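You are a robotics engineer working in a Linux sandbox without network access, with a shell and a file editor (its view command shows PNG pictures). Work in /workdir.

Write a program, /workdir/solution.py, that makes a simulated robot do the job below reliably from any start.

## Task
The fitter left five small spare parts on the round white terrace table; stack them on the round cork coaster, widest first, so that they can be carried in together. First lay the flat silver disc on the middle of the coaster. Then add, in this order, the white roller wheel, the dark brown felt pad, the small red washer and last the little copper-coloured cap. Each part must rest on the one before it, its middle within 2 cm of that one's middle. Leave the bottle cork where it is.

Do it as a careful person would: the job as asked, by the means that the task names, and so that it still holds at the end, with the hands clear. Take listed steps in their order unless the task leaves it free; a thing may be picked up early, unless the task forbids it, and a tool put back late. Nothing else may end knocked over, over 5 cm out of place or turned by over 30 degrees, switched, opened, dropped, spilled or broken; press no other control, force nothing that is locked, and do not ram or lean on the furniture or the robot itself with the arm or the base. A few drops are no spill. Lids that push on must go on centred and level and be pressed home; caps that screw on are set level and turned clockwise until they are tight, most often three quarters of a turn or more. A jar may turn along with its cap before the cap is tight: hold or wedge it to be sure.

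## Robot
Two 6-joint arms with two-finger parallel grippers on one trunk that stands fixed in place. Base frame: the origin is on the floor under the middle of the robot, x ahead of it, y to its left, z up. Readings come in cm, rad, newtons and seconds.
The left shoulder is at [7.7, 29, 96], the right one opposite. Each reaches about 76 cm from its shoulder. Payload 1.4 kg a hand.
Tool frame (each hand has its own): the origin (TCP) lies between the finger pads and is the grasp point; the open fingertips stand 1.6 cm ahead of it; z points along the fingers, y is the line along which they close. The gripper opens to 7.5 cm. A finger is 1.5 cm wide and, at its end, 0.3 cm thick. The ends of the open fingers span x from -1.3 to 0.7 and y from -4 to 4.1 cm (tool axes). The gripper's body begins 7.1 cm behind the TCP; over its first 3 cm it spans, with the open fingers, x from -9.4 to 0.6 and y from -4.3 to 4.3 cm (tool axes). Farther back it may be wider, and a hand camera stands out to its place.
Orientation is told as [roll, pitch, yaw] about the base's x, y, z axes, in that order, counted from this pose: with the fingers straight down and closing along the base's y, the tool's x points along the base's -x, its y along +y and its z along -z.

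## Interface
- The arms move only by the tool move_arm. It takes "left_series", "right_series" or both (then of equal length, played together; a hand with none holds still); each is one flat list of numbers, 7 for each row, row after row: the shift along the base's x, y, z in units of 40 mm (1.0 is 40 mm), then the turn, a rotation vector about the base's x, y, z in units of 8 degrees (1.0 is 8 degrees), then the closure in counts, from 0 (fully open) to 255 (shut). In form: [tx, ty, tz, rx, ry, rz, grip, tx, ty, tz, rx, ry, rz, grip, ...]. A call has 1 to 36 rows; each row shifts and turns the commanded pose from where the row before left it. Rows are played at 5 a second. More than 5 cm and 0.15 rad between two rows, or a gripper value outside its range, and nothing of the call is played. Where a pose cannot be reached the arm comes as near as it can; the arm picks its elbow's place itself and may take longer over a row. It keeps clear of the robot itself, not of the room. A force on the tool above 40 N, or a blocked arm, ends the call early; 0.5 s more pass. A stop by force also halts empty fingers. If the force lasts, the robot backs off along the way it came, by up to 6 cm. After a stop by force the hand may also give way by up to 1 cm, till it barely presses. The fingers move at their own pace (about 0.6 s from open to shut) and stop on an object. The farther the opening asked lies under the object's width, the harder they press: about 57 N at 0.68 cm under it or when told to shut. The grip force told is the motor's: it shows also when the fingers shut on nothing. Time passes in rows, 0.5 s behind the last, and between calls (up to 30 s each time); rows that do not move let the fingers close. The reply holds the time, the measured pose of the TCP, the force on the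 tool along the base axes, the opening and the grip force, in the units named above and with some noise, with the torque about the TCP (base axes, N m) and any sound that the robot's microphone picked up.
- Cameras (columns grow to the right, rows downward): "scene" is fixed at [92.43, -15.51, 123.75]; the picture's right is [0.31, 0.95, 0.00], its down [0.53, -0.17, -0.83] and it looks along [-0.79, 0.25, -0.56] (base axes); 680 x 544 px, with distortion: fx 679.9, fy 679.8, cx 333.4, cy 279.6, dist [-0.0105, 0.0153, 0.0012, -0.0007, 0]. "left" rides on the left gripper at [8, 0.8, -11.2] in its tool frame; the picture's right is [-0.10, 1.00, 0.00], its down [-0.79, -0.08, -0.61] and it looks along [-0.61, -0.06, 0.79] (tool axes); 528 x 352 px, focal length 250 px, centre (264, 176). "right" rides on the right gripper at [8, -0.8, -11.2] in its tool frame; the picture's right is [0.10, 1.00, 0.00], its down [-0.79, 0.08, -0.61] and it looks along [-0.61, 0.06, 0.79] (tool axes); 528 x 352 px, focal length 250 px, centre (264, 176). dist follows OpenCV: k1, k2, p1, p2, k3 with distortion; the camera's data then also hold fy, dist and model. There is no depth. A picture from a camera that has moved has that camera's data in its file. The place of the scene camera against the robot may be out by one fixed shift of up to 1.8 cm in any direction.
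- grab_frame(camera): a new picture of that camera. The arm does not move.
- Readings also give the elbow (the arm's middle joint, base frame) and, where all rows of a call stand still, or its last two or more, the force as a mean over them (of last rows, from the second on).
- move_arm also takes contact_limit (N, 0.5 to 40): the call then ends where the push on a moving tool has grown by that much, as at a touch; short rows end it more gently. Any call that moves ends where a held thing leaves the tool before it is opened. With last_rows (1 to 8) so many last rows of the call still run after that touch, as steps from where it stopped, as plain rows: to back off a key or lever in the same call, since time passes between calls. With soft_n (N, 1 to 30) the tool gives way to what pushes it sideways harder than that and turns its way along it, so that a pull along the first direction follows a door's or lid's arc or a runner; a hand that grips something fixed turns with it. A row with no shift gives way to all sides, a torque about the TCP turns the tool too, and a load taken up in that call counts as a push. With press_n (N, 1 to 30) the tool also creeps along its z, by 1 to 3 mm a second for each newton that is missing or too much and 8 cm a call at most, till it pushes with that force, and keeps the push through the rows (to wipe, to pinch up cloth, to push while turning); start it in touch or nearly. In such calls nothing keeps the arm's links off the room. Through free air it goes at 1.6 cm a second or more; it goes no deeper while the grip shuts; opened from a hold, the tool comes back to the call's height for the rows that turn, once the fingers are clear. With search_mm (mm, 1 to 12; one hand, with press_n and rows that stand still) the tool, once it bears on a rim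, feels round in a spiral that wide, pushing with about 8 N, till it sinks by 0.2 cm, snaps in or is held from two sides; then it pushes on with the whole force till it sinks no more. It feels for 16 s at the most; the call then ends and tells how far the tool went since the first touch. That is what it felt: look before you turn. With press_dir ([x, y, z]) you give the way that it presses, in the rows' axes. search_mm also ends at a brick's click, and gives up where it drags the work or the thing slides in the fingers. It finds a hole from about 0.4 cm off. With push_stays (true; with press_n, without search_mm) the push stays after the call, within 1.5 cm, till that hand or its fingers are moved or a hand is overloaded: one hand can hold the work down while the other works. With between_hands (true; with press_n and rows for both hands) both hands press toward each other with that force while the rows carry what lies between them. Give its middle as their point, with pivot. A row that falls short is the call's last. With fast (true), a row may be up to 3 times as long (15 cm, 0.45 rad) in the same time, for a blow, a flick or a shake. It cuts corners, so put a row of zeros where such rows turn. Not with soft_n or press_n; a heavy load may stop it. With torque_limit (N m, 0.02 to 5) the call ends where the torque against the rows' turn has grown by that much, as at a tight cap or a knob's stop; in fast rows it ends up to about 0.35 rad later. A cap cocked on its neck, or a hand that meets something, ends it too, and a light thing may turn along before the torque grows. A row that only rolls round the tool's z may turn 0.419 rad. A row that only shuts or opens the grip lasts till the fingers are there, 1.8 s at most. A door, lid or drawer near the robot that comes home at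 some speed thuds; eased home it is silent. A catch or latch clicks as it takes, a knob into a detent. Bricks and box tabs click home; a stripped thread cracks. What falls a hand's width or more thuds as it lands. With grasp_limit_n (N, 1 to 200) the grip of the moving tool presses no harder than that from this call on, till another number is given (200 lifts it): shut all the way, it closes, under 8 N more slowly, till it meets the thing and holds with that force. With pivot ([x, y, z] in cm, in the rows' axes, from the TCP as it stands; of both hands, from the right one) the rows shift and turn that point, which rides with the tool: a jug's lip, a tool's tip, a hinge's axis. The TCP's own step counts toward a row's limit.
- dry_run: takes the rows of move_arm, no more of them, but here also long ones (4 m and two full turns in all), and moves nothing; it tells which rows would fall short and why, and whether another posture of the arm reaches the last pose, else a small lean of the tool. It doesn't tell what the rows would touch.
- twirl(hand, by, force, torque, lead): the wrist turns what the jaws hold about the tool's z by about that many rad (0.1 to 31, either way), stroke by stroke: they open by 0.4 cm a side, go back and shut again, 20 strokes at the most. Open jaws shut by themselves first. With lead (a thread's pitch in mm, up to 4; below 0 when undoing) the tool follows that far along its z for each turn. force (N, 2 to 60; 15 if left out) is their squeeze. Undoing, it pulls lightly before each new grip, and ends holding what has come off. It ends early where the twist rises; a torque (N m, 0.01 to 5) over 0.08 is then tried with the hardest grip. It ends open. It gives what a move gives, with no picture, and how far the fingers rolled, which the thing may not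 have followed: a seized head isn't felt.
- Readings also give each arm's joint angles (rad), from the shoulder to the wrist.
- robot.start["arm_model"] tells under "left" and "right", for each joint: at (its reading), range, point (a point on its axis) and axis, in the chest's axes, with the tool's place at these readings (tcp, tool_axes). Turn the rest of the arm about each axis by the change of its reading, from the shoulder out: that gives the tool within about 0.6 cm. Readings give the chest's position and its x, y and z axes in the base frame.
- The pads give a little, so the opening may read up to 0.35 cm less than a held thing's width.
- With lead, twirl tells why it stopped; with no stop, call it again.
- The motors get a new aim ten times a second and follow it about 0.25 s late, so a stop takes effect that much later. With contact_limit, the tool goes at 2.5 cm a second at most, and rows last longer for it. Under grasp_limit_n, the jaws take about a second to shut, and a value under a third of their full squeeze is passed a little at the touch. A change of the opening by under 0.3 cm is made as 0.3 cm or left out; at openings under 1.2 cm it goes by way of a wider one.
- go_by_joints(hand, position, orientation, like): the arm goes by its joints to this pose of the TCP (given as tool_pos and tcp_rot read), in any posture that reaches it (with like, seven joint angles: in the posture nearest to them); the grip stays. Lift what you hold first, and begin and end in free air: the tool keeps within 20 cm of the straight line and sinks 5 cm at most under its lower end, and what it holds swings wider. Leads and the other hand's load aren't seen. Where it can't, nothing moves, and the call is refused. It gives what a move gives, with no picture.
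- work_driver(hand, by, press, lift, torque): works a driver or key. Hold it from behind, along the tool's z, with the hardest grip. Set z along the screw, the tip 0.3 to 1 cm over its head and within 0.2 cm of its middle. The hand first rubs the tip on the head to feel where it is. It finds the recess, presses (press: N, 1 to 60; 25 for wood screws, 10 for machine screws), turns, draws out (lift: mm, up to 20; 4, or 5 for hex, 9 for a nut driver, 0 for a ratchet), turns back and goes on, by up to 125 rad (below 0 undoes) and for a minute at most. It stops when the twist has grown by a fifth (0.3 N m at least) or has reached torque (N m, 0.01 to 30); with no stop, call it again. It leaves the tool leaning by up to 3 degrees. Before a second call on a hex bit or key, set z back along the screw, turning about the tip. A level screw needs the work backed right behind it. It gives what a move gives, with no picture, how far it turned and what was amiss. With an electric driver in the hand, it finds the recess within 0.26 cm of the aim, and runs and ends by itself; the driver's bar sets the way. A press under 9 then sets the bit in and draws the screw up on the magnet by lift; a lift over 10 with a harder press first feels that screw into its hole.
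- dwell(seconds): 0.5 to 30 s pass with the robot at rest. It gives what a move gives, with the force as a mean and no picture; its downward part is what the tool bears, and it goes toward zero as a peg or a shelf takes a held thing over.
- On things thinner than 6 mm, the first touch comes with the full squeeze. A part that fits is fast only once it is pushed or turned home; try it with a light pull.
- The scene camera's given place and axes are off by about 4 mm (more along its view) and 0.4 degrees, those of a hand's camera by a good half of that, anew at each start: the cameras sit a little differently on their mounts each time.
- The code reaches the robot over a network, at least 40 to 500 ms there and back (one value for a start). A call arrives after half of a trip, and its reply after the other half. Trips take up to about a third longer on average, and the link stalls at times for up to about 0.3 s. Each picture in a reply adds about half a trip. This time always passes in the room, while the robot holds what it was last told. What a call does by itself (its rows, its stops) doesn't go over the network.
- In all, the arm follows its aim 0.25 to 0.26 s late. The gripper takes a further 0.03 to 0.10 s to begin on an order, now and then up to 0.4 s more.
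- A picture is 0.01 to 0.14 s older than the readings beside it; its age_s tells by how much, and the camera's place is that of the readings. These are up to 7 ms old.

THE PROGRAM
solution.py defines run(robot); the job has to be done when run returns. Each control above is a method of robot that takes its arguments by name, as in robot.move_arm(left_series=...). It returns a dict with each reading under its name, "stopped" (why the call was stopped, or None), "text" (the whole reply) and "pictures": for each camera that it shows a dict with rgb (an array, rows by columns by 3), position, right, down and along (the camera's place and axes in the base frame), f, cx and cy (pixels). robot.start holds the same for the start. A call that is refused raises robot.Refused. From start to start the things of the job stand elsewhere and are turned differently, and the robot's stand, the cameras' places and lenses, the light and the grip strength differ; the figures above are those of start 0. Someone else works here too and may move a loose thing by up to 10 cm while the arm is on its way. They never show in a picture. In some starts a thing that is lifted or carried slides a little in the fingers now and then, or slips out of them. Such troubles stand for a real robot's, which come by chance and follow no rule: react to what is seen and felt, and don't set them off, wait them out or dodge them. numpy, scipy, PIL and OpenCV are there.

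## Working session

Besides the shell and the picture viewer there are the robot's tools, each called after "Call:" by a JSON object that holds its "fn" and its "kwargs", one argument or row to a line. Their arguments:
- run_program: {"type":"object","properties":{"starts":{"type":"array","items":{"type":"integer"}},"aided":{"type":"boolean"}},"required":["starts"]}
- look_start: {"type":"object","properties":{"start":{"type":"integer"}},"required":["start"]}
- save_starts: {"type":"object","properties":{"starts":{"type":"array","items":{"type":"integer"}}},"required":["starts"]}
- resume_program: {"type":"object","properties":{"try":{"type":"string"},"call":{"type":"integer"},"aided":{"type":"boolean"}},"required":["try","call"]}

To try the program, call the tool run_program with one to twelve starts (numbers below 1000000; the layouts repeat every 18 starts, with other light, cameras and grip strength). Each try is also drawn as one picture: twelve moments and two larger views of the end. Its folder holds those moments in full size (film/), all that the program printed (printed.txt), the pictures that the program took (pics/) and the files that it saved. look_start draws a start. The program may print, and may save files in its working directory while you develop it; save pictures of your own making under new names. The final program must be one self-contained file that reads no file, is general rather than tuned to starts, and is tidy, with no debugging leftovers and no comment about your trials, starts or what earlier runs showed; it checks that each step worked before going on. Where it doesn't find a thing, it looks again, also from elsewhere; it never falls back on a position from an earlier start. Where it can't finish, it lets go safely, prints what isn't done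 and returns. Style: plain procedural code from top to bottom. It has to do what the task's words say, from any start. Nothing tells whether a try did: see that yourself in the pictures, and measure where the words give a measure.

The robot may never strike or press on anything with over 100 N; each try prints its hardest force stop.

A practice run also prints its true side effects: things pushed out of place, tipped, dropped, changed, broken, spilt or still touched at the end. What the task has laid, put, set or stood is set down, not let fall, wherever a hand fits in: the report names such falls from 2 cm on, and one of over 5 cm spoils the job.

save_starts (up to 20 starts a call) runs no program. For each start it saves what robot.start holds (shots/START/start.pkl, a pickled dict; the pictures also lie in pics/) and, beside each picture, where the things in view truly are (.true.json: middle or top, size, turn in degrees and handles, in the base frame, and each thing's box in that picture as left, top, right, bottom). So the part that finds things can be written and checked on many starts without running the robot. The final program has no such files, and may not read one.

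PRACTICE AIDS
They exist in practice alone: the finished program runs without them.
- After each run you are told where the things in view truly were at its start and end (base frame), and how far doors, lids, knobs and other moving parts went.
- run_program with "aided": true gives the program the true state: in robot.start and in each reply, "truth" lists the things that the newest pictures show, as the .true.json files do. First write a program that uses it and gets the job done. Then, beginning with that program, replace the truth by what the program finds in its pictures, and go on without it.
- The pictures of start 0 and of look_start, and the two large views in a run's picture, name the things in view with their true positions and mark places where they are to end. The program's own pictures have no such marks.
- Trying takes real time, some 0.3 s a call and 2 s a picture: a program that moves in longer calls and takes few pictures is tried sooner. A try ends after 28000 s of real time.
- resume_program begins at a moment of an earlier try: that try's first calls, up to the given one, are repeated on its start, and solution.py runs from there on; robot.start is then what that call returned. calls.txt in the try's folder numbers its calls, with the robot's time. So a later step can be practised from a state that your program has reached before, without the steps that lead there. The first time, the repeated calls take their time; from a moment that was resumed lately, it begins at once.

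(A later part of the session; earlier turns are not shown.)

View /workdir/pics/m.png

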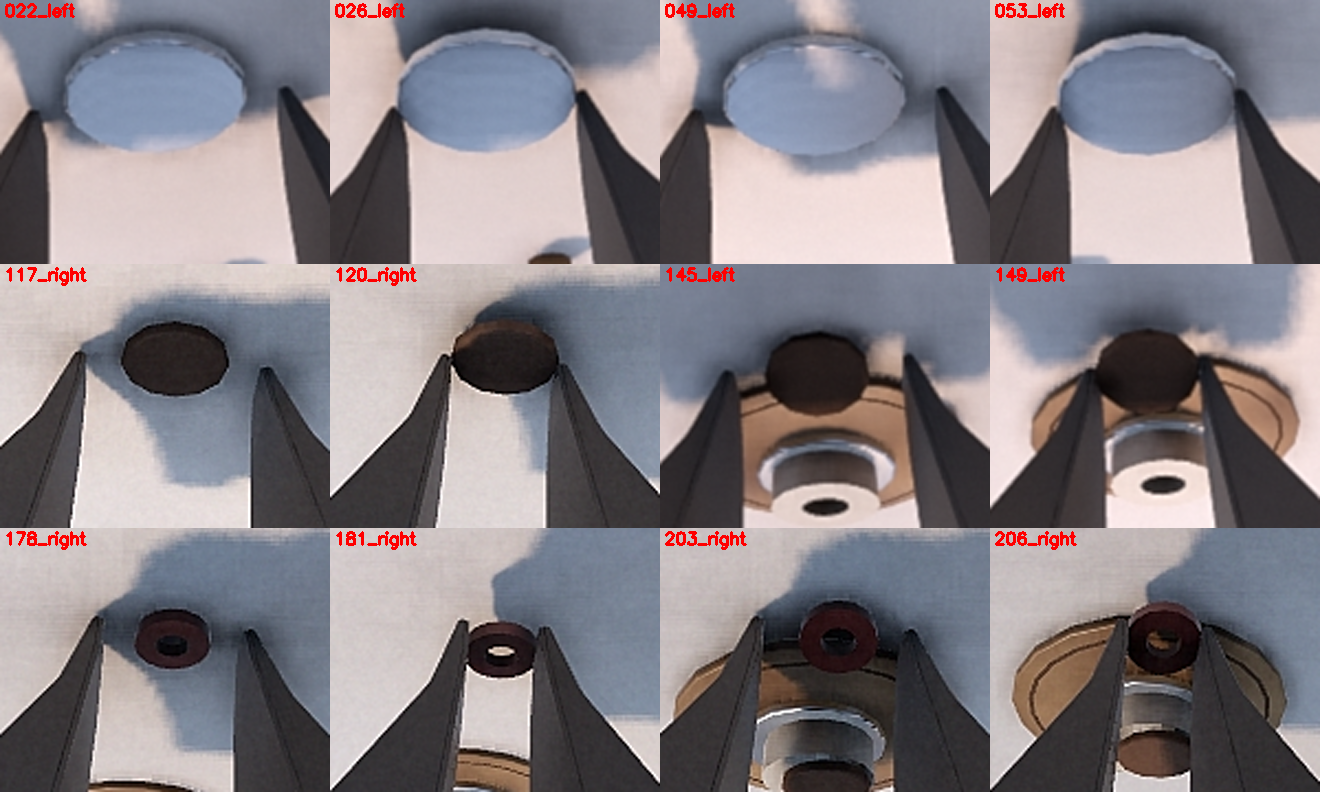

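Call:
{"fn": "run_program", "kwargs": {
  "starts": [179,180,181,182,183,184,185,186,187,188,189,190]
}}

```text
start 179: the program ran to its end; ended at 229 s after 152 calls; force stops 0; side effects: none; picture: runs/024_start179/film.png
truly, at the start (base frame, cm): shower screen middle [44.4, 13.4, 73.9], turned -175.0 degrees; cork coaster middle [45.7, -1.5, 73.9], turned -175.0 degrees; door roller middle [45.0, -16.7, 74.3], turned -175.0 degrees; felt pad middle [34.7, 9.5, 73.9], turned -175.0 degrees; tap washer middle [35.5, -10.5, 73.9], turned -175.0 degrees; pipe cap middle [56.9, -3.6, 74.4], turned -175.0 degrees
truly, at the end (base frame, cm): shower screen middle [45.4, -1.5, 74.3], turned 157.0 degrees; cork coaster middle [45.7, -1.5, 73.9], turned -175.0 degrees; door roller middle [45.5, -1.4, 75.1], turned -159.0 degrees; felt pad middle [45.5, -1.5, 75.9], turned 168.0 degrees; tap washer middle [45.4, -1.6, 76.2], turned -171.0 degrees; pipe cap middle [45.4, -1.5, 77.1], turned -166.0 degrees
Setback: the disc has moved
All five parts are stacked on the coaster.

start 180: the program ran to its end; ended at 212 s after 155 calls; force stops 0; side effects: none; picture: runs/024_start180/film.png
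truly, at the start (base frame, cm): shower screen middle [46.2, 16.9, 73.9], turned 175.0 degrees; cork coaster middle [45.0, 1.9, 73.9], turned 175.0 degrees; door roller middle [41.9, -12.9, 74.3], turned 175.0 degrees; felt pad middle [36.0, 14.7, 73.9], turned 175.0 degrees; tap washer middle [33.4, -5.2, 73.9], turned 175.0 degrees; pipe cap middle [55.8, -1.9, 74.4], turned 175.0 degrees; cork middle [61.0, 12.7, 75.7], turned 175.0 degrees; far terrace table middle [58.0, 0.9, 36.6], turned 175.0 degrees
truly, at the end (base frame, cm): shower screen middle [44.9, 1.9, 74.3], turned 157.0 degrees; cork coaster middle [45.1, 1.9, 73.9], turned 175.0 degrees; door roller middle [45.0, 2.3, 75.1], turned -170.0 degrees; felt pad middle [44.9, 2.4, 75.9], turned 166.0 degrees; tap washer middle [44.9, 2.5, 76.2], turned -168.0 degrees; pipe cap middle [44.9, 2.5, 77.1], turned -174.0 degrees
All five parts are stacked on the coaster.

start 181: the program ran to its end; ended at 205 s after 146 calls; force stops 0; side effects: none; picture: runs/024_start181/film.png
truly, at the start (base frame, cm): shower screen middle [37.3, 0.0, 73.9], turned 179.0 degrees; cork coaster middle [37.0, -15.0, 73.9], turned 179.0 degrees; door roller middle [34.7, -30.0, 74.3], turned 179.0 degrees; felt pad middle [27.3, -2.8, 73.9], turned 179.0 degrees; tap washer middle [25.9, -22.8, 73.9], turned 179.0 degrees; pipe cap middle [48.0, -18.2, 74.4], turned 179.0 degrees; far terrace table middle [50.0, -15.3, 36.6], turned 179.0 degrees; cork middle [52.3, -3.3, 75.7], turned 179.0 degrees
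truly, at the end (base frame, cm): shower screen middle [36.8, -15.2, 74.3], turned 161.0 degrees; cork coaster middle [37.0, -15.0, 73.9], turned 179.0 degrees; door roller middle [36.9, -15.1, 75.1], turned -155.0 degrees; felt pad middle [36.9, -15.1, 75.9], turned 153.0 degrees; tap washer middle [37.0, -15.0, 76.2], turned -176.0 degrees; pipe cap middle [36.7, -15.0, 77.1], turned -168.0 degrees
Setback: the cap has moved
All five parts are stacked on the coaster.

start 182: the program ran to its end; ended at 199 s after 151 calls; force stops 0; side effects: none; picture: runs/024_start182/film.png
truly, at the start (base frame, cm): shower screen middle [45.2, 9.1, 73.9], turned 174.0 degrees; cork coaster middle [43.8, -5.8, 73.9], turned 174.0 degrees; door roller middle [40.4, -20.6, 74.3], turned 174.0 degrees; felt pad middle [35.0, 7.1, 73.9], turned 174.0 degrees; tap washer middle [32.1, -12.7, 73.9], turned 174.0 degrees; pipe cap middle [54.5, -9.9, 74.4], turned 174.0 degrees; far terrace table middle [56.7, -7.1, 36.6], turned 174.0 degrees; cork middle [59.9, 4.7, 75.7], turned 174.0 degrees
truly, at the end (base frame, cm): shower screen middle [43.8, -5.9, 74.3], turned 159.0 degrees; cork coaster middle [43.8, -5.8, 73.9], turned 174.0 degrees; door roller middle [43.7, -5.9, 75.1], turned -170.0 degrees; felt pad middle [43.9, -5.9, 75.9], turned 155.0 degrees; tap washer middle [43.8, -6.1, 76.2], turned 174.0 degrees; pipe cap middle [43.8, -6.0, 77.1], turned -175.0 degrees
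All five parts are stacked on the coaster.

start 183: the program ran to its end; ended at 192 s after 148 calls; force stops 0; side effects: none; picture: runs/024_start183/film.png
truly, at the start (base frame, cm): shower screen middle [42.9, 19.1, 73.9], turned -178.0 degrees; cork coaster middle [43.6, 4.1, 73.9], turned -178.0 degrees; door roller middle [42.2, -10.9, 74.3], turned -178.0 degrees; felt pad middle [33.1, 15.7, 73.9], turned -178.0 degrees; tap washer middle [32.9, -4.3, 73.9], turned -178.0 degrees; pipe cap middle [54.7, 1.6, 74.4], turned -178.0 degrees; cork middle [58.0, 16.8, 75.7], turned -178.0 degrees; far terrace table middle [56.5, 4.7, 36.6], turned -178.0 degrees
truly, at the end (base frame, cm): shower screen middle [43.5, 4.1, 74.3], turned 164.0 degrees; cork coaster middle [43.6, 4.1, 73.9], turned -178.0 degrees; door roller middle [43.6, 4.3, 75.1], turned -160.0 degrees; felt pad middle [43.5, 4.2, 75.9], turned 176.0 degrees; tap washer middle [43.4, 4.5, 76.2], turned -160.0 degrees; pipe cap middle [43.5, 4.3, 77.1], turned 178.0 degrees
All five parts are stacked on the coaster.

start 184: the program ran to its end; ended at 237 s after 179 calls; force stops 0; side effects: none; picture: runs/024_start184/film.png
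truly, at the start (base frame, cm): shower screen middle [40.1, 15.9, 73.9], turned -177.0 degrees; cork coaster middle [40.8, 1.0, 73.9], turned -177.0 degrees; door roller middle [39.5, -14.1, 74.3], turned -177.0 degrees; felt pad middle [30.2, 12.5, 73.9], turned -177.0 degrees; tap washer middle [30.2, -7.5, 73.9], turned -177.0 degrees; pipe cap middle [51.9, -1.5, 74.4], turned -177.0 degrees; cork middle [55.2, 13.6, 75.7], turned -177.0 degrees; far terrace table middle [53.8, 1.6, 36.6], turned -177.0 degrees
truly, at the end (base frame, cm): shower screen middle [40.7, 0.8, 74.3], turned 137.0 degrees; cork coaster middle [40.8, 1.0, 73.9], turned -177.0 degrees; door roller middle [41.1, 1.3, 75.1], turned -161.0 degrees; felt pad middle [41.2, 1.2, 75.9], turned 180.0 degrees; tap washer middle [41.4, 1.2, 76.2], turned -159.0 degrees; pipe cap middle [41.2, 1.3, 77.1], turned -168.0 degrees
Setback: stopped in row 4 (left hand): the held thing left the tool; the commanded pose is now the measured one
All five parts are stacked on the coaster.

start 185: the program ran to its end; ended at 202 s after 151 calls; force stops 0; side effects: none; picture: runs/024_start185/film.png
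truly, at the start (base frame, cm): shower screen middle [47.3, 14.6, 73.9], turned -179.0 degrees; cork coaster middle [47.7, -0.4, 73.9], turned -179.0 degrees; door roller middle [46.0, -15.4, 74.3], turned -179.0 degrees; felt pad middle [37.4, 11.4, 73.9], turned -179.0 degrees; tap washer middle [36.9, -8.6, 73.9], turned -179.0 degrees; pipe cap middle [58.8, -3.1, 74.4], turned -179.0 degrees; cork middle [62.4, 12.0, 75.7], turned -179.0 degrees; far terrace table middle [60.7, -0.1, 36.6], turned -179.0 degrees
truly, at the end (base frame, cm): shower screen middle [47.4, -0.3, 74.3], turned 165.0 degrees; cork coaster middle [47.7, -0.4, 73.9], turned -179.0 degrees; door roller middle [47.6, 0.0, 75.1], turned -164.0 degrees; felt pad middle [47.6, -0.3, 75.9], turned 164.0 degrees; tap washer middle [47.6, -0.2, 76.2], turned -178.0 degrees; pipe cap middle [47.4, -0.3, 77.1], turned -170.0 degrees
All five parts are stacked on the coaster.

start 186: the program ran to its end; ended at 195 s after 147 calls; force stops 0; side effects: none; picture: runs/024_start186/film.png
truly, at the start (base frame, cm): shower screen middle [42.1, 23.5, 73.9], turned 180.0 degrees; cork coaster middle [42.1, 8.5, 73.9], turned 180.0 degrees; door roller middle [40.1, -6.5, 74.3], turned 180.0 degrees; felt pad middle [32.1, 20.6, 73.9], turned 180.0 degrees; tap washer middle [31.1, 0.6, 73.9], turned 180.0 degrees; pipe cap middle [53.1, 5.5, 74.4], turned 180.0 degrees; cork middle [57.1, 20.5, 75.7], turned 180.0 degrees; far terrace table middle [55.1, 8.5, 36.6], turned 180.0 degrees
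truly, at the end (base frame, cm): shower screen middle [42.0, 8.4, 74.3], turned 150.0 degrees; cork coaster middle [42.1, 8.5, 73.9], turned 180.0 degrees; door roller middle [42.3, 8.2, 75.1], turned -164.0 degrees; felt pad middle [42.3, 8.2, 75.9], turned 169.0 degrees; tap washer middle [42.4, 8.2, 76.2], turned -160.0 degrees; pipe cap middle [42.4, 8.1, 77.1], turned 176.0 degrees; cork middle [57.1, 20.5, 75.7], turned 180.0 degrees
Setback: the disc has moved
All five parts are stacked on the coaster.

start 187: the program ran to its end; ended at 280 s after 168 calls; force stops 0; side effects: none; picture: runs/024_start187/film.png
truly, at the start (base frame, cm): shower screen middle [44.9, 10.4, 73.9], turned -177.0 degrees; cork coaster middle [45.7, -4.6, 73.9], turned -177.0 degrees; door roller middle [44.4, -19.7, 74.3], turned -177.0 degrees; felt pad middle [35.0, 6.8, 73.9], turned -177.0 degrees; tap washer middle [35.1, -13.2, 73.9], turned -177.0 degrees; pipe cap middle [56.8, -7.0, 74.4], turned -177.0 degrees; far terrace table middle [58.6, -3.9, 36.6], turned -177.0 degrees; cork middle [60.0, 8.1, 75.7], turned -177.0 degrees
truly, at the end (base frame, cm): shower screen middle [45.6, -4.6, 74.3], turned 171.0 degrees; cork coaster middle [45.7, -4.6, 73.9], turned -177.0 degrees; door roller middle [45.6, -4.3, 75.1], turned -159.0 degrees; felt pad middle [45.5, -4.5, 75.9], turned 164.0 degrees; tap washer middle [45.4, -4.5, 76.2], turned 154.0 degrees; pipe cap middle [45.4, -4.4, 77.1], turned -168.0 degrees
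Setback: the disc has moved
Setback: the washer is not between the fingertips
All five parts are stacked on the coaster.

start 188: the program ran to its end; ended at 235 s after 149 calls; force stops 0; side effects: none; picture: runs/024_start188/film.png
truly, at the start (base frame, cm): shower screen middle [44.0, 11.0, 73.9], turned -175.0 degrees; cork coaster middle [45.2, -4.0, 73.9], turned -175.0 degrees; door roller middle [44.4, -19.1, 74.3], turned -175.0 degrees; felt pad middle [34.2, 7.2, 73.9], turned -175.0 degrees; tap washer middle [34.9, -12.8, 73.9], turned -175.0 degrees; pipe cap middle [56.4, -6.1, 74.4], turned -175.0 degrees; cork middle [59.2, 9.2, 75.7], turned -175.0 degrees; far terrace table middle [58.1, -2.9, 36.6], turned -175.0 degrees
truly, at the end (base frame, cm): shower screen middle [45.2, -4.1, 74.3], turned 164.0 degrees; cork coaster middle [45.2, -4.0, 73.9], turned -175.0 degrees; door roller middle [45.1, -4.0, 75.1], turned -158.0 degrees; felt pad middle [44.9, -4.2, 75.9], turned 165.0 degrees; tap washer middle [44.8, -4.3, 76.2], turned -172.0 degrees; pipe cap middle [44.5, -4.4, 77.1], turned -168.0 degrees
Setback: the disc has moved
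All five parts are stacked on the coaster.

start 189: the program ran to its end; ended at 213 s after 145 calls; force stops 0; side effects: none; picture: runs/024_start189/film.png
truly, at the start (base frame, cm): shower screen middle [42.5, 9.3, 73.9], turned -178.0 degrees; cork coaster middle [43.0, -5.7, 73.9], turned -178.0 degrees; door roller middle [41.4, -20.7, 74.3], turned -178.0 degrees; felt pad middle [32.6, 6.0, 73.9], turned -178.0 degrees; tap washer middle [32.2, -14.0, 73.9], turned -178.0 degrees; pipe cap middle [54.0, -8.4, 74.4], turned -178.0 degrees; cork middle [57.6, 6.8, 75.7], turned -178.0 degrees; far terrace table middle [56.0, -5.3, 36.6], turned -178.0 degrees
truly, at the end (base frame, cm): shower screen middle [43.0, -5.8, 74.3], turned 167.0 degrees; cork coaster middle [43.0, -5.7, 73.9], turned -178.0 degrees; door roller middle [43.0, -5.7, 75.1], turned -160.0 degrees; felt pad middle [43.1, -5.8, 75.9], turned 162.0 degrees; tap washer middle [43.2, -5.6, 76.2], turned -176.0 degrees; pipe cap middle [43.3, -5.7, 77.1], turned -170.0 degrees
All five parts are stacked on the coaster.

start 190: the program ran to its end; ended at 216 s after 147 calls; force stops 0; side effects: none; picture: runs/024_start190/film.png
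truly, at the start (base frame, cm): shower screen middle [48.6, 16.5, 73.9], turned 175.0 degrees; cork coaster middle [47.4, 1.6, 73.9], turned 175.0 degrees; door roller middle [44.1, -13.2, 74.3], turned 175.0 degrees; felt pad middle [38.4, 14.4, 73.9], turned 175.0 degrees; tap washer middle [35.7, -5.5, 73.9], turned 175.0 degrees; pipe cap middle [58.1, -2.3, 74.4], turned 175.0 degrees; far terrace table middle [60.3, 0.5, 36.6], turned 175.0 degrees
truly, at the end (base frame, cm): shower screen middle [47.4, 1.5, 74.3], turned 157.0 degrees; cork coaster middle [47.4, 1.6, 73.9], turned 175.0 degrees; door roller middle [47.5, 1.7, 75.1], turned -164.0 degrees; felt pad middle [47.3, 1.6, 75.9], turned 168.0 degrees; tap washer middle [47.4, 1.6, 76.2], turned -169.0 degrees; pipe cap middle [47.1, 1.5, 77.1], turned -175.0 degrees
All five parts are stacked on the coaster.
```

Call:
{"fn": "run_program", "kwargs": {
  "starts": [40191,51192,62193,73194,84195,95196,106197,217198,328199,439200,550201,661202]
}}

```text
start 40191: the program ran to its end; ended at 285 s after 179 calls; force stops 0; side effects: none; picture: runs/025_start40191/film.png
truly, at the start (base frame, cm): shower screen middle [49.9, 8.7, 73.9], turned -177.0 degrees; cork coaster middle [50.6, -6.3, 73.9], turned -177.0 degrees; door roller middle [49.3, -21.4, 74.3], turned -177.0 degrees; felt pad middle [40.1, 5.2, 73.9], turned -177.0 degrees; tap washer middle [40.0, -14.8, 73.9], turned -177.0 degrees; pipe cap middle [61.7, -8.8, 74.4], turned -177.0 degrees
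truly, at the end (base frame, cm): shower screen middle [50.5, -6.6, 74.3], turned 150.0 degrees; cork coaster middle [50.6, -6.4, 73.9], turned -177.0 degrees; door roller middle [50.6, -6.3, 75.1], turned -160.0 degrees; felt pad middle [50.3, -6.5, 75.9], turned 164.0 degrees; tap washer middle [50.3, -6.4, 76.2], turned -174.0 degrees; pipe cap middle [50.2, -6.3, 77.1], turned -170.0 degrees
Setback: stopped in row 9 (left hand): the held thing left the tool; the commanded pose is now the measured one
All five parts are stacked on the coaster.

start 51192: the program ran to its end; ended at 270 s after 150 calls; force stops 0; side effects: none; picture: runs/025_start51192/film.png
truly, at the start (base frame, cm): shower screen middle [46.2, 16.9, 73.9], turned 175.0 degrees; cork coaster middle [45.0, 1.9, 73.9], turned 175.0 degrees; door roller middle [41.9, -12.9, 74.3], turned 175.0 degrees; felt pad middle [36.0, 14.7, 73.9], turned 175.0 degrees; tap washer middle [33.4, -5.2, 73.9], turned 175.0 degrees; pipe cap middle [55.8, -1.9, 74.4], turned 175.0 degrees; cork middle [61.0, 12.7, 75.7], turned 175.0 degrees; far terrace table middle [58.0, 0.9, 36.6], turned 175.0 degrees
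truly, at the end (base frame, cm): shower screen middle [45.0, 1.8, 74.3], turned 157.0 degrees; cork coaster middle [45.0, 1.9, 73.9], turned 175.0 degrees; door roller middle [45.2, 2.0, 75.1], turned -169.0 degrees; felt pad middle [45.1, 2.2, 75.9], turned 167.0 degrees; tap washer middle [45.1, 2.4, 76.2], turned -168.0 degrees; pipe cap middle [44.9, 2.3, 77.1], turned -174.0 degrees
All five parts are stacked on the coaster.

start 62193: the program ran to its end; ended at 222 s after 154 calls; force stops 0; side effects: none; picture: runs/025_start62193/film.png
truly, at the start (base frame, cm): shower screen middle [42.9, 19.1, 73.9], turned -178.0 degrees; cork coaster middle [43.6, 4.1, 73.9], turned -178.0 degrees; door roller middle [42.2, -10.9, 74.3], turned -178.0 degrees; felt pad middle [33.1, 15.7, 73.9], turned -178.0 degrees; tap washer middle [32.9, -4.3, 73.9], turned -178.0 degrees; pipe cap middle [54.7, 1.6, 74.4], turned -178.0 degrees; cork middle [58.0, 16.8, 75.7], turned -178.0 degrees; far terrace table middle [56.5, 4.7, 36.6], turned -178.0 degrees
truly, at the end (base frame, cm): shower screen middle [43.3, 4.0, 74.3], turned 166.0 degrees; cork coaster middle [43.6, 4.2, 73.9], turned -178.0 degrees; door roller middle [43.6, 4.1, 75.1], turned -158.0 degrees; felt pad middle [43.4, 4.1, 75.9], turned 175.0 degrees; tap washer middle [43.3, 4.1, 76.2], turned -160.0 degrees; pipe cap middle [43.5, 4.0, 77.1], turned 178.0 degrees
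Setback: the disc has moved
All five parts are stacked on the coaster.

start 73194: the program ran to its end; ended at 227 s after 145 calls; force stops 0; side effects: none; picture: runs/025_start73194/film.png
truly, at the start (base frame, cm): shower screen middle [42.1, 23.6, 73.9], turned 180.0 degrees; cork coaster middle [42.1, 8.6, 73.9], turned 180.0 degrees; door roller middle [40.1, -6.4, 74.3], turned 180.0 degrees; felt pad middle [32.1, 20.6, 73.9], turned 180.0 degrees; tap washer middle [31.1, 0.6, 73.9], turned 180.0 degrees; pipe cap middle [53.1, 5.5, 74.4], turned 180.0 degrees; cork middle [57.1, 20.5, 75.7], turned 180.0 degrees; far terrace table middle [55.1, 8.5, 36.6], turned 180.0 degrees
truly, at the end (base frame, cm): shower screen middle [41.9, 8.6, 74.3], turned 158.0 degrees; cork coaster middle [42.1, 8.5, 73.9], turned 180.0 degrees; door roller middle [42.3, 8.5, 75.1], turned -163.0 degrees; felt pad middle [42.2, 8.5, 75.9], turned 154.0 degrees; tap washer middle [42.2, 8.6, 76.2], turned -161.0 degrees; pipe cap middle [42.0, 8.8, 77.1], turned 176.0 degrees; cork middle [57.1, 20.5, 75.7], turned 180.0 degrees
Setback: the pad has moved
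All five parts are stacked on the coaster.

start 84195: the program ran to its end; ended at 206 s after 153 calls; force stops 0; side effects: none; picture: runs/025_start84195/film.png
truly, at the start (base frame, cm): shower screen middle [42.5, 9.3, 73.9], turned -178.0 degrees; cork coaster middle [43.0, -5.7, 73.9], turned -178.0 degrees; door roller middle [41.4, -20.7, 74.3], turned -178.0 degrees; felt pad middle [32.6, 6.0, 73.9], turned -178.0 degrees; tap washer middle [32.2, -14.0, 73.9], turned -178.0 degrees; pipe cap middle [54.0, -8.4, 74.4], turned -178.0 degrees; far terrace table middle [56.0, -5.3, 36.6], turned -178.0 degrees; cork middle [57.6, 6.8, 75.7], turned -178.0 degrees
truly, at the end (base frame, cm): shower screen middle [42.7, -5.8, 74.3], turned 165.0 degrees; cork coaster middle [43.0, -5.7, 73.9], turned -178.0 degrees; door roller middle [42.7, -5.8, 75.1], turned -160.0 degrees; felt pad middle [42.5, -6.0, 75.9], turned 162.0 degrees; tap washer middle [42.3, -6.1, 76.2], turned -176.0 degrees; pipe cap middle [42.0, -6.2, 77.1], turned -169.0 degrees
All five parts are stacked on the coaster.

start 95196: the program ran to its end; ended at 238 s after 158 calls; force stops 0; side effects: none; picture: runs/025_start95196/film.png
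truly, at the start (base frame, cm): shower screen middle [46.0, 15.6, 73.9], turned -176.0 degrees; cork coaster middle [47.1, 0.7, 73.9], turned -176.0 degrees; door roller middle [46.3, -14.4, 74.3], turned -176.0 degrees; felt pad middle [36.2, 11.9, 73.9], turned -176.0 degrees; tap washer middle [36.8, -8.1, 73.9], turned -176.0 degrees; pipe cap middle [58.3, -1.5, 74.4], turned -176.0 degrees; cork middle [61.2, 13.8, 75.7], turned -176.0 degrees
truly, at the end (base frame, cm): shower screen middle [47.1, 0.7, 74.3], turned 167.0 degrees; cork coaster middle [47.1, 0.7, 73.9], turned -176.0 degrees; door roller middle [47.5, 1.1, 75.1], turned -164.0 degrees; felt pad middle [47.3, 1.2, 75.9], turned -180.0 degrees; tap washer middle [47.2, 1.4, 76.2], turned -158.0 degrees; pipe cap middle [47.2, 1.6, 77.1], turned -167.0 degrees
Setback: the disc has moved
All five parts are stacked on the coaster.

start 106197: the program ran to its end; ended at 219 s after 155 calls; force stops 0; side effects: none; picture: runs/025_start106197/film.png
truly, at the start (base frame, cm): shower screen middle [49.9, 8.7, 73.9], turned -177.0 degrees; cork coaster middle [50.6, -6.3, 73.9], turned -177.0 degrees; door roller middle [49.3, -21.4, 74.3], turned -177.0 degrees; felt pad middle [40.1, 5.2, 73.9], turned -177.0 degrees; tap washer middle [40.0, -14.8, 73.9], turned -177.0 degrees; pipe cap middle [61.7, -8.8, 74.4], turned -177.0 degrees; far terrace table middle [63.6, -5.7, 36.6], turned -177.0 degrees; cork middle [65.0, 6.4, 75.7], turned -177.0 degrees
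truly, at the end (base frame, cm): shower screen middle [50.7, -6.5, 74.3], turned 169.0 degrees; cork coaster middle [50.6, -6.3, 73.9], turned -177.0 degrees; door roller middle [50.8, -6.3, 75.1], turned -161.0 degrees; felt pad middle [50.8, -6.4, 75.9], turned 164.0 degrees; tap washer middle [50.8, -6.4, 76.2], turned -174.0 degrees; pipe cap middle [51.0, -6.2, 77.1], turned -170.0 degrees
All five parts are stacked on the coaster.

start 217198: the program ran to its end; ended at 239 s after 162 calls; force stops 0; side effects: none; picture: runs/025_start217198/film.png
truly, at the start (base frame, cm): shower screen middle [48.6, 16.5, 73.9], turned 175.0 degrees; cork coaster middle [47.4, 1.6, 73.9], turned 175.0 degrees; door roller middle [44.1, -13.2, 74.3], turned 175.0 degrees; felt pad middle [38.4, 14.4, 73.9], turned 175.0 degrees; tap washer middle [35.7, -5.5, 73.9], turned 175.0 degrees; pipe cap middle [58.1, -2.3, 74.4], turned 175.0 degrees; far terrace table middle [60.3, 0.5, 36.6], turned 175.0 degrees; cork middle [63.3, 12.3, 75.7], turned 175.0 degrees
truly, at the end (base frame, cm): shower screen middle [47.3, 1.4, 74.3], turned 153.0 degrees; cork coaster middle [47.4, 1.6, 73.9], turned 175.0 degrees; door roller middle [47.6, 1.7, 75.1], turned -171.0 degrees; felt pad middle [47.3, 1.7, 75.9], turned 167.0 degrees; tap washer middle [47.3, 1.8, 76.2], turned -169.0 degrees; pipe cap middle [47.2, 1.7, 77.1], turned -175.0 degrees
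Setback: the disc has moved
All five parts are stacked on the coaster.

start 328199: the program ran to its end; ended at 254 s after 164 calls; force stops 0; side effects: none; picture: runs/025_start328199/film.png
truly, at the start (base frame, cm): shower screen middle [47.3, 14.6, 73.9], turned -179.0 degrees; cork coaster middle [47.7, -0.4, 73.9], turned -179.0 degrees; door roller middle [46.0, -15.4, 74.3], turned -179.0 degrees; felt pad middle [37.4, 11.4, 73.9], turned -179.0 degrees; tap washer middle [36.9, -8.7, 73.9], turned -179.0 degrees; pipe cap middle [58.8, -3.1, 74.4], turned -179.0 degrees; far terrace table middle [60.7, -0.1, 36.6], turned -179.0 degrees
truly, at the end (base frame, cm): shower screen middle [47.8, -0.7, 74.3], turned 166.0 degrees; cork coaster middle [47.6, -0.5, 73.9], turned -179.0 degrees; door roller middle [48.0, -0.4, 75.1], turned -159.0 degrees; felt pad middle [47.9, -0.5, 75.9], turned 164.0 degrees; tap washer middle [47.9, -0.5, 76.2], turned -178.0 degrees; pipe cap middle [48.0, -0.6, 77.1], turned -170.0 degrees
Setback: the roller is not where it was
All five parts are stacked on the coaster.

start 439200: the program ran to its end; ended at 207 s after 152 calls; force stops 0; side effects: none; picture: runs/025_start439200/film.png
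truly, at the start (base frame, cm): shower screen middle [46.2, 16.9, 73.9], turned 175.0 degrees; cork coaster middle [45.0, 1.9, 73.9], turned 175.0 degrees; door roller middle [41.9, -12.9, 74.3], turned 175.0 degrees; felt pad middle [36.0, 14.7, 73.9], turned 175.0 degrees; tap washer middle [33.4, -5.2, 73.9], turned 175.0 degrees; pipe cap middle [55.8, -1.9, 74.4], turned 175.0 degrees; cork middle [61.0, 12.7, 75.7], turned 175.0 degrees; far terrace table middle [58.0, 0.9, 36.6], turned 175.0 degrees
truly, at the end (base frame, cm): shower screen middle [45.0, 1.9, 74.3], turned 157.0 degrees; cork coaster middle [45.0, 1.9, 73.9], turned 175.0 degrees; door roller middle [45.2, 2.2, 75.1], turned -170.0 degrees; felt pad middle [45.0, 2.3, 75.9], turned 167.0 degrees; tap washer middle [45.1, 2.3, 76.2], turned -168.0 degrees; pipe cap middle [44.9, 2.4, 77.1], turned -175.0 degrees
All five parts are stacked on the coaster.

start 550201: the program ran to its end; ended at 225 s after 150 calls; force stops 0; side effects: none; picture: runs/025_start550201/film.png
truly, at the start (base frame, cm): shower screen middle [38.8, 25.0, 73.9], turned -179.0 degrees; cork coaster middle [39.1, 10.0, 73.9], turned -179.0 degrees; door roller middle [37.4, -5.1, 74.3], turned -179.0 degrees; felt pad middle [28.8, 21.7, 73.9], turned -179.0 degrees; tap washer middle [28.3, 1.7, 73.9], turned -179.0 degrees; pipe cap middle [50.2, 7.2, 74.4], turned -179.0 degrees; cork middle [53.8, 22.3, 75.7], turned -179.0 degrees; far terrace table middle [52.1, 10.2, 36.6], turned -179.0 degrees
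truly, at the end (base frame, cm): shower screen middle [38.9, 10.0, 74.3], turned 160.0 degrees; cork coaster middle [39.1, 10.0, 73.9], turned -179.0 degrees; door roller middle [39.3, 10.0, 75.1], turned -161.0 degrees; felt pad middle [39.4, 10.0, 75.9], turned 170.0 degrees; tap washer middle [39.6, 10.0, 76.2], turned -158.0 degrees; pipe cap middle [39.7, 9.9, 77.1], turned 177.0 degrees; cork middle [53.8, 22.3, 75.7], turned -179.0 degrees
Setback: the disc has moved
All five parts are stacked on the coaster.

start 661202: the program ran to its end; ended at 257 s after 158 calls; force stops 0; side effects: none; picture: runs/025_start661202/film.png
truly, at the start (base frame, cm): shower screen middle [44.0, 11.0, 73.9], turned -175.0 degrees; cork coaster middle [45.2, -4.0, 73.9], turned -175.0 degrees; door roller middle [44.4, -19.1, 74.3], turned -175.0 degrees; felt pad middle [34.2, 7.2, 73.9], turned -175.0 degrees; tap washer middle [34.9, -12.8, 73.9], turned -175.0 degrees; pipe cap middle [56.4, -6.1, 74.4], turned -175.0 degrees; cork middle [59.2, 9.2, 75.7], turned -175.0 degrees; far terrace table middle [58.1, -2.9, 36.6], turned -175.0 degrees
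truly, at the end (base frame, cm): shower screen middle [45.4, -4.2, 74.3], turned 170.0 degrees; cork coaster middle [45.2, -4.0, 73.9], turned -175.0 degrees; door roller middle [45.4, -4.1, 75.1], turned -158.0 degrees; felt pad middle [45.4, -4.3, 75.9], turned 146.0 degrees; tap washer middle [45.4, -4.2, 76.2], turned -172.0 degrees; pipe cap middle [45.4, -4.1, 77.1], turned -168.0 degrees
Setback: the pad has moved
All five parts are stacked on the coaster.
```

```bash
cd /workdir && md5sum solution.py runs/023_start167/solution.py runs/025_start661202/solution.py && cat runs/02[345]_*/printed.txt | sed -E 's/stopped in row [0-9]+ //' | cut -c1-70 | sort | uniq -c && python3 - <<'E'
import cv2,numpy as np
ims=[cv2.imread(f'runs/{r}/film.png')[:600] for r in ('024_start184','025_start40191')]
cv2.imwrite('pics/m.png',np.vstack(ims))
E
```

```text
d3563664f42b62b382e1e74b86ac5e92  solution.py
d3563664f42b62b382e1e74b86ac5e92  runs/023_start167/solution.py
d3563664f42b62b382e1e74b86ac5e92  runs/025_start661202/solution.py
     36 All five parts are stacked on the coaster.
      3 Setback: (left hand): the held thing left the tool; the commanded pose
      2 Setback: (right hand): the held thing left the tool; the commanded pos
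      1 Setback: the cap has moved
      8 Setback: the disc has moved
      2 Setback: the pad has moved
      1 Setback: the roller has moved
      1 Setback: the roller is not where it was
      3 Setback: the washer has moved
      1 Setback: the washer is not between the fingertips
```

View /workdir/pics/m.png

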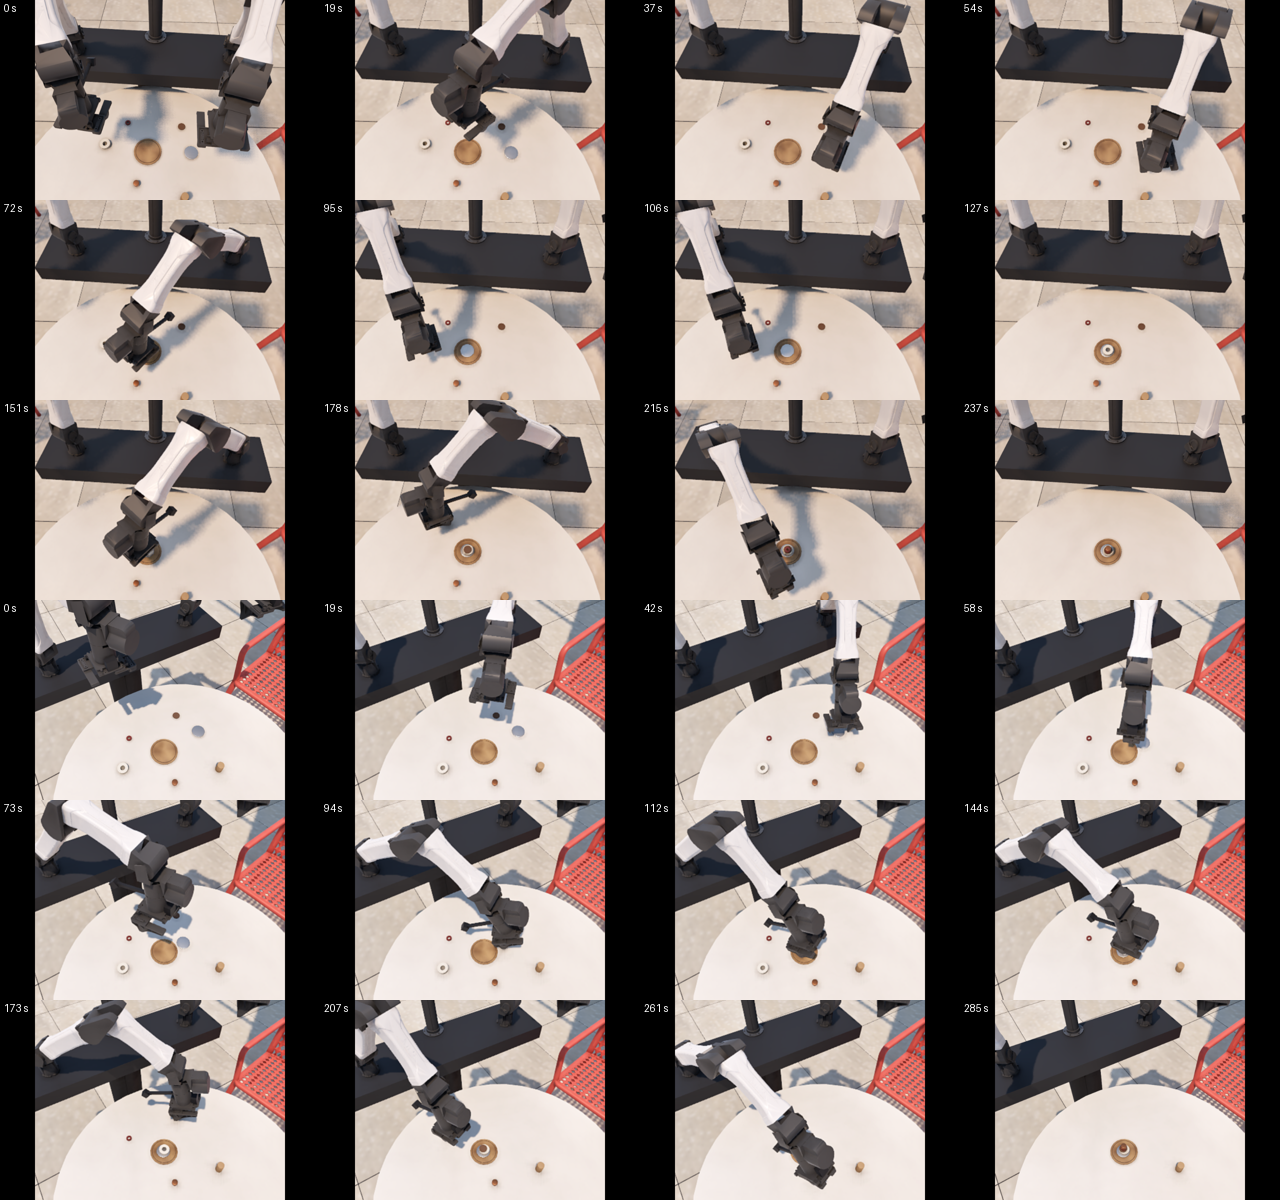

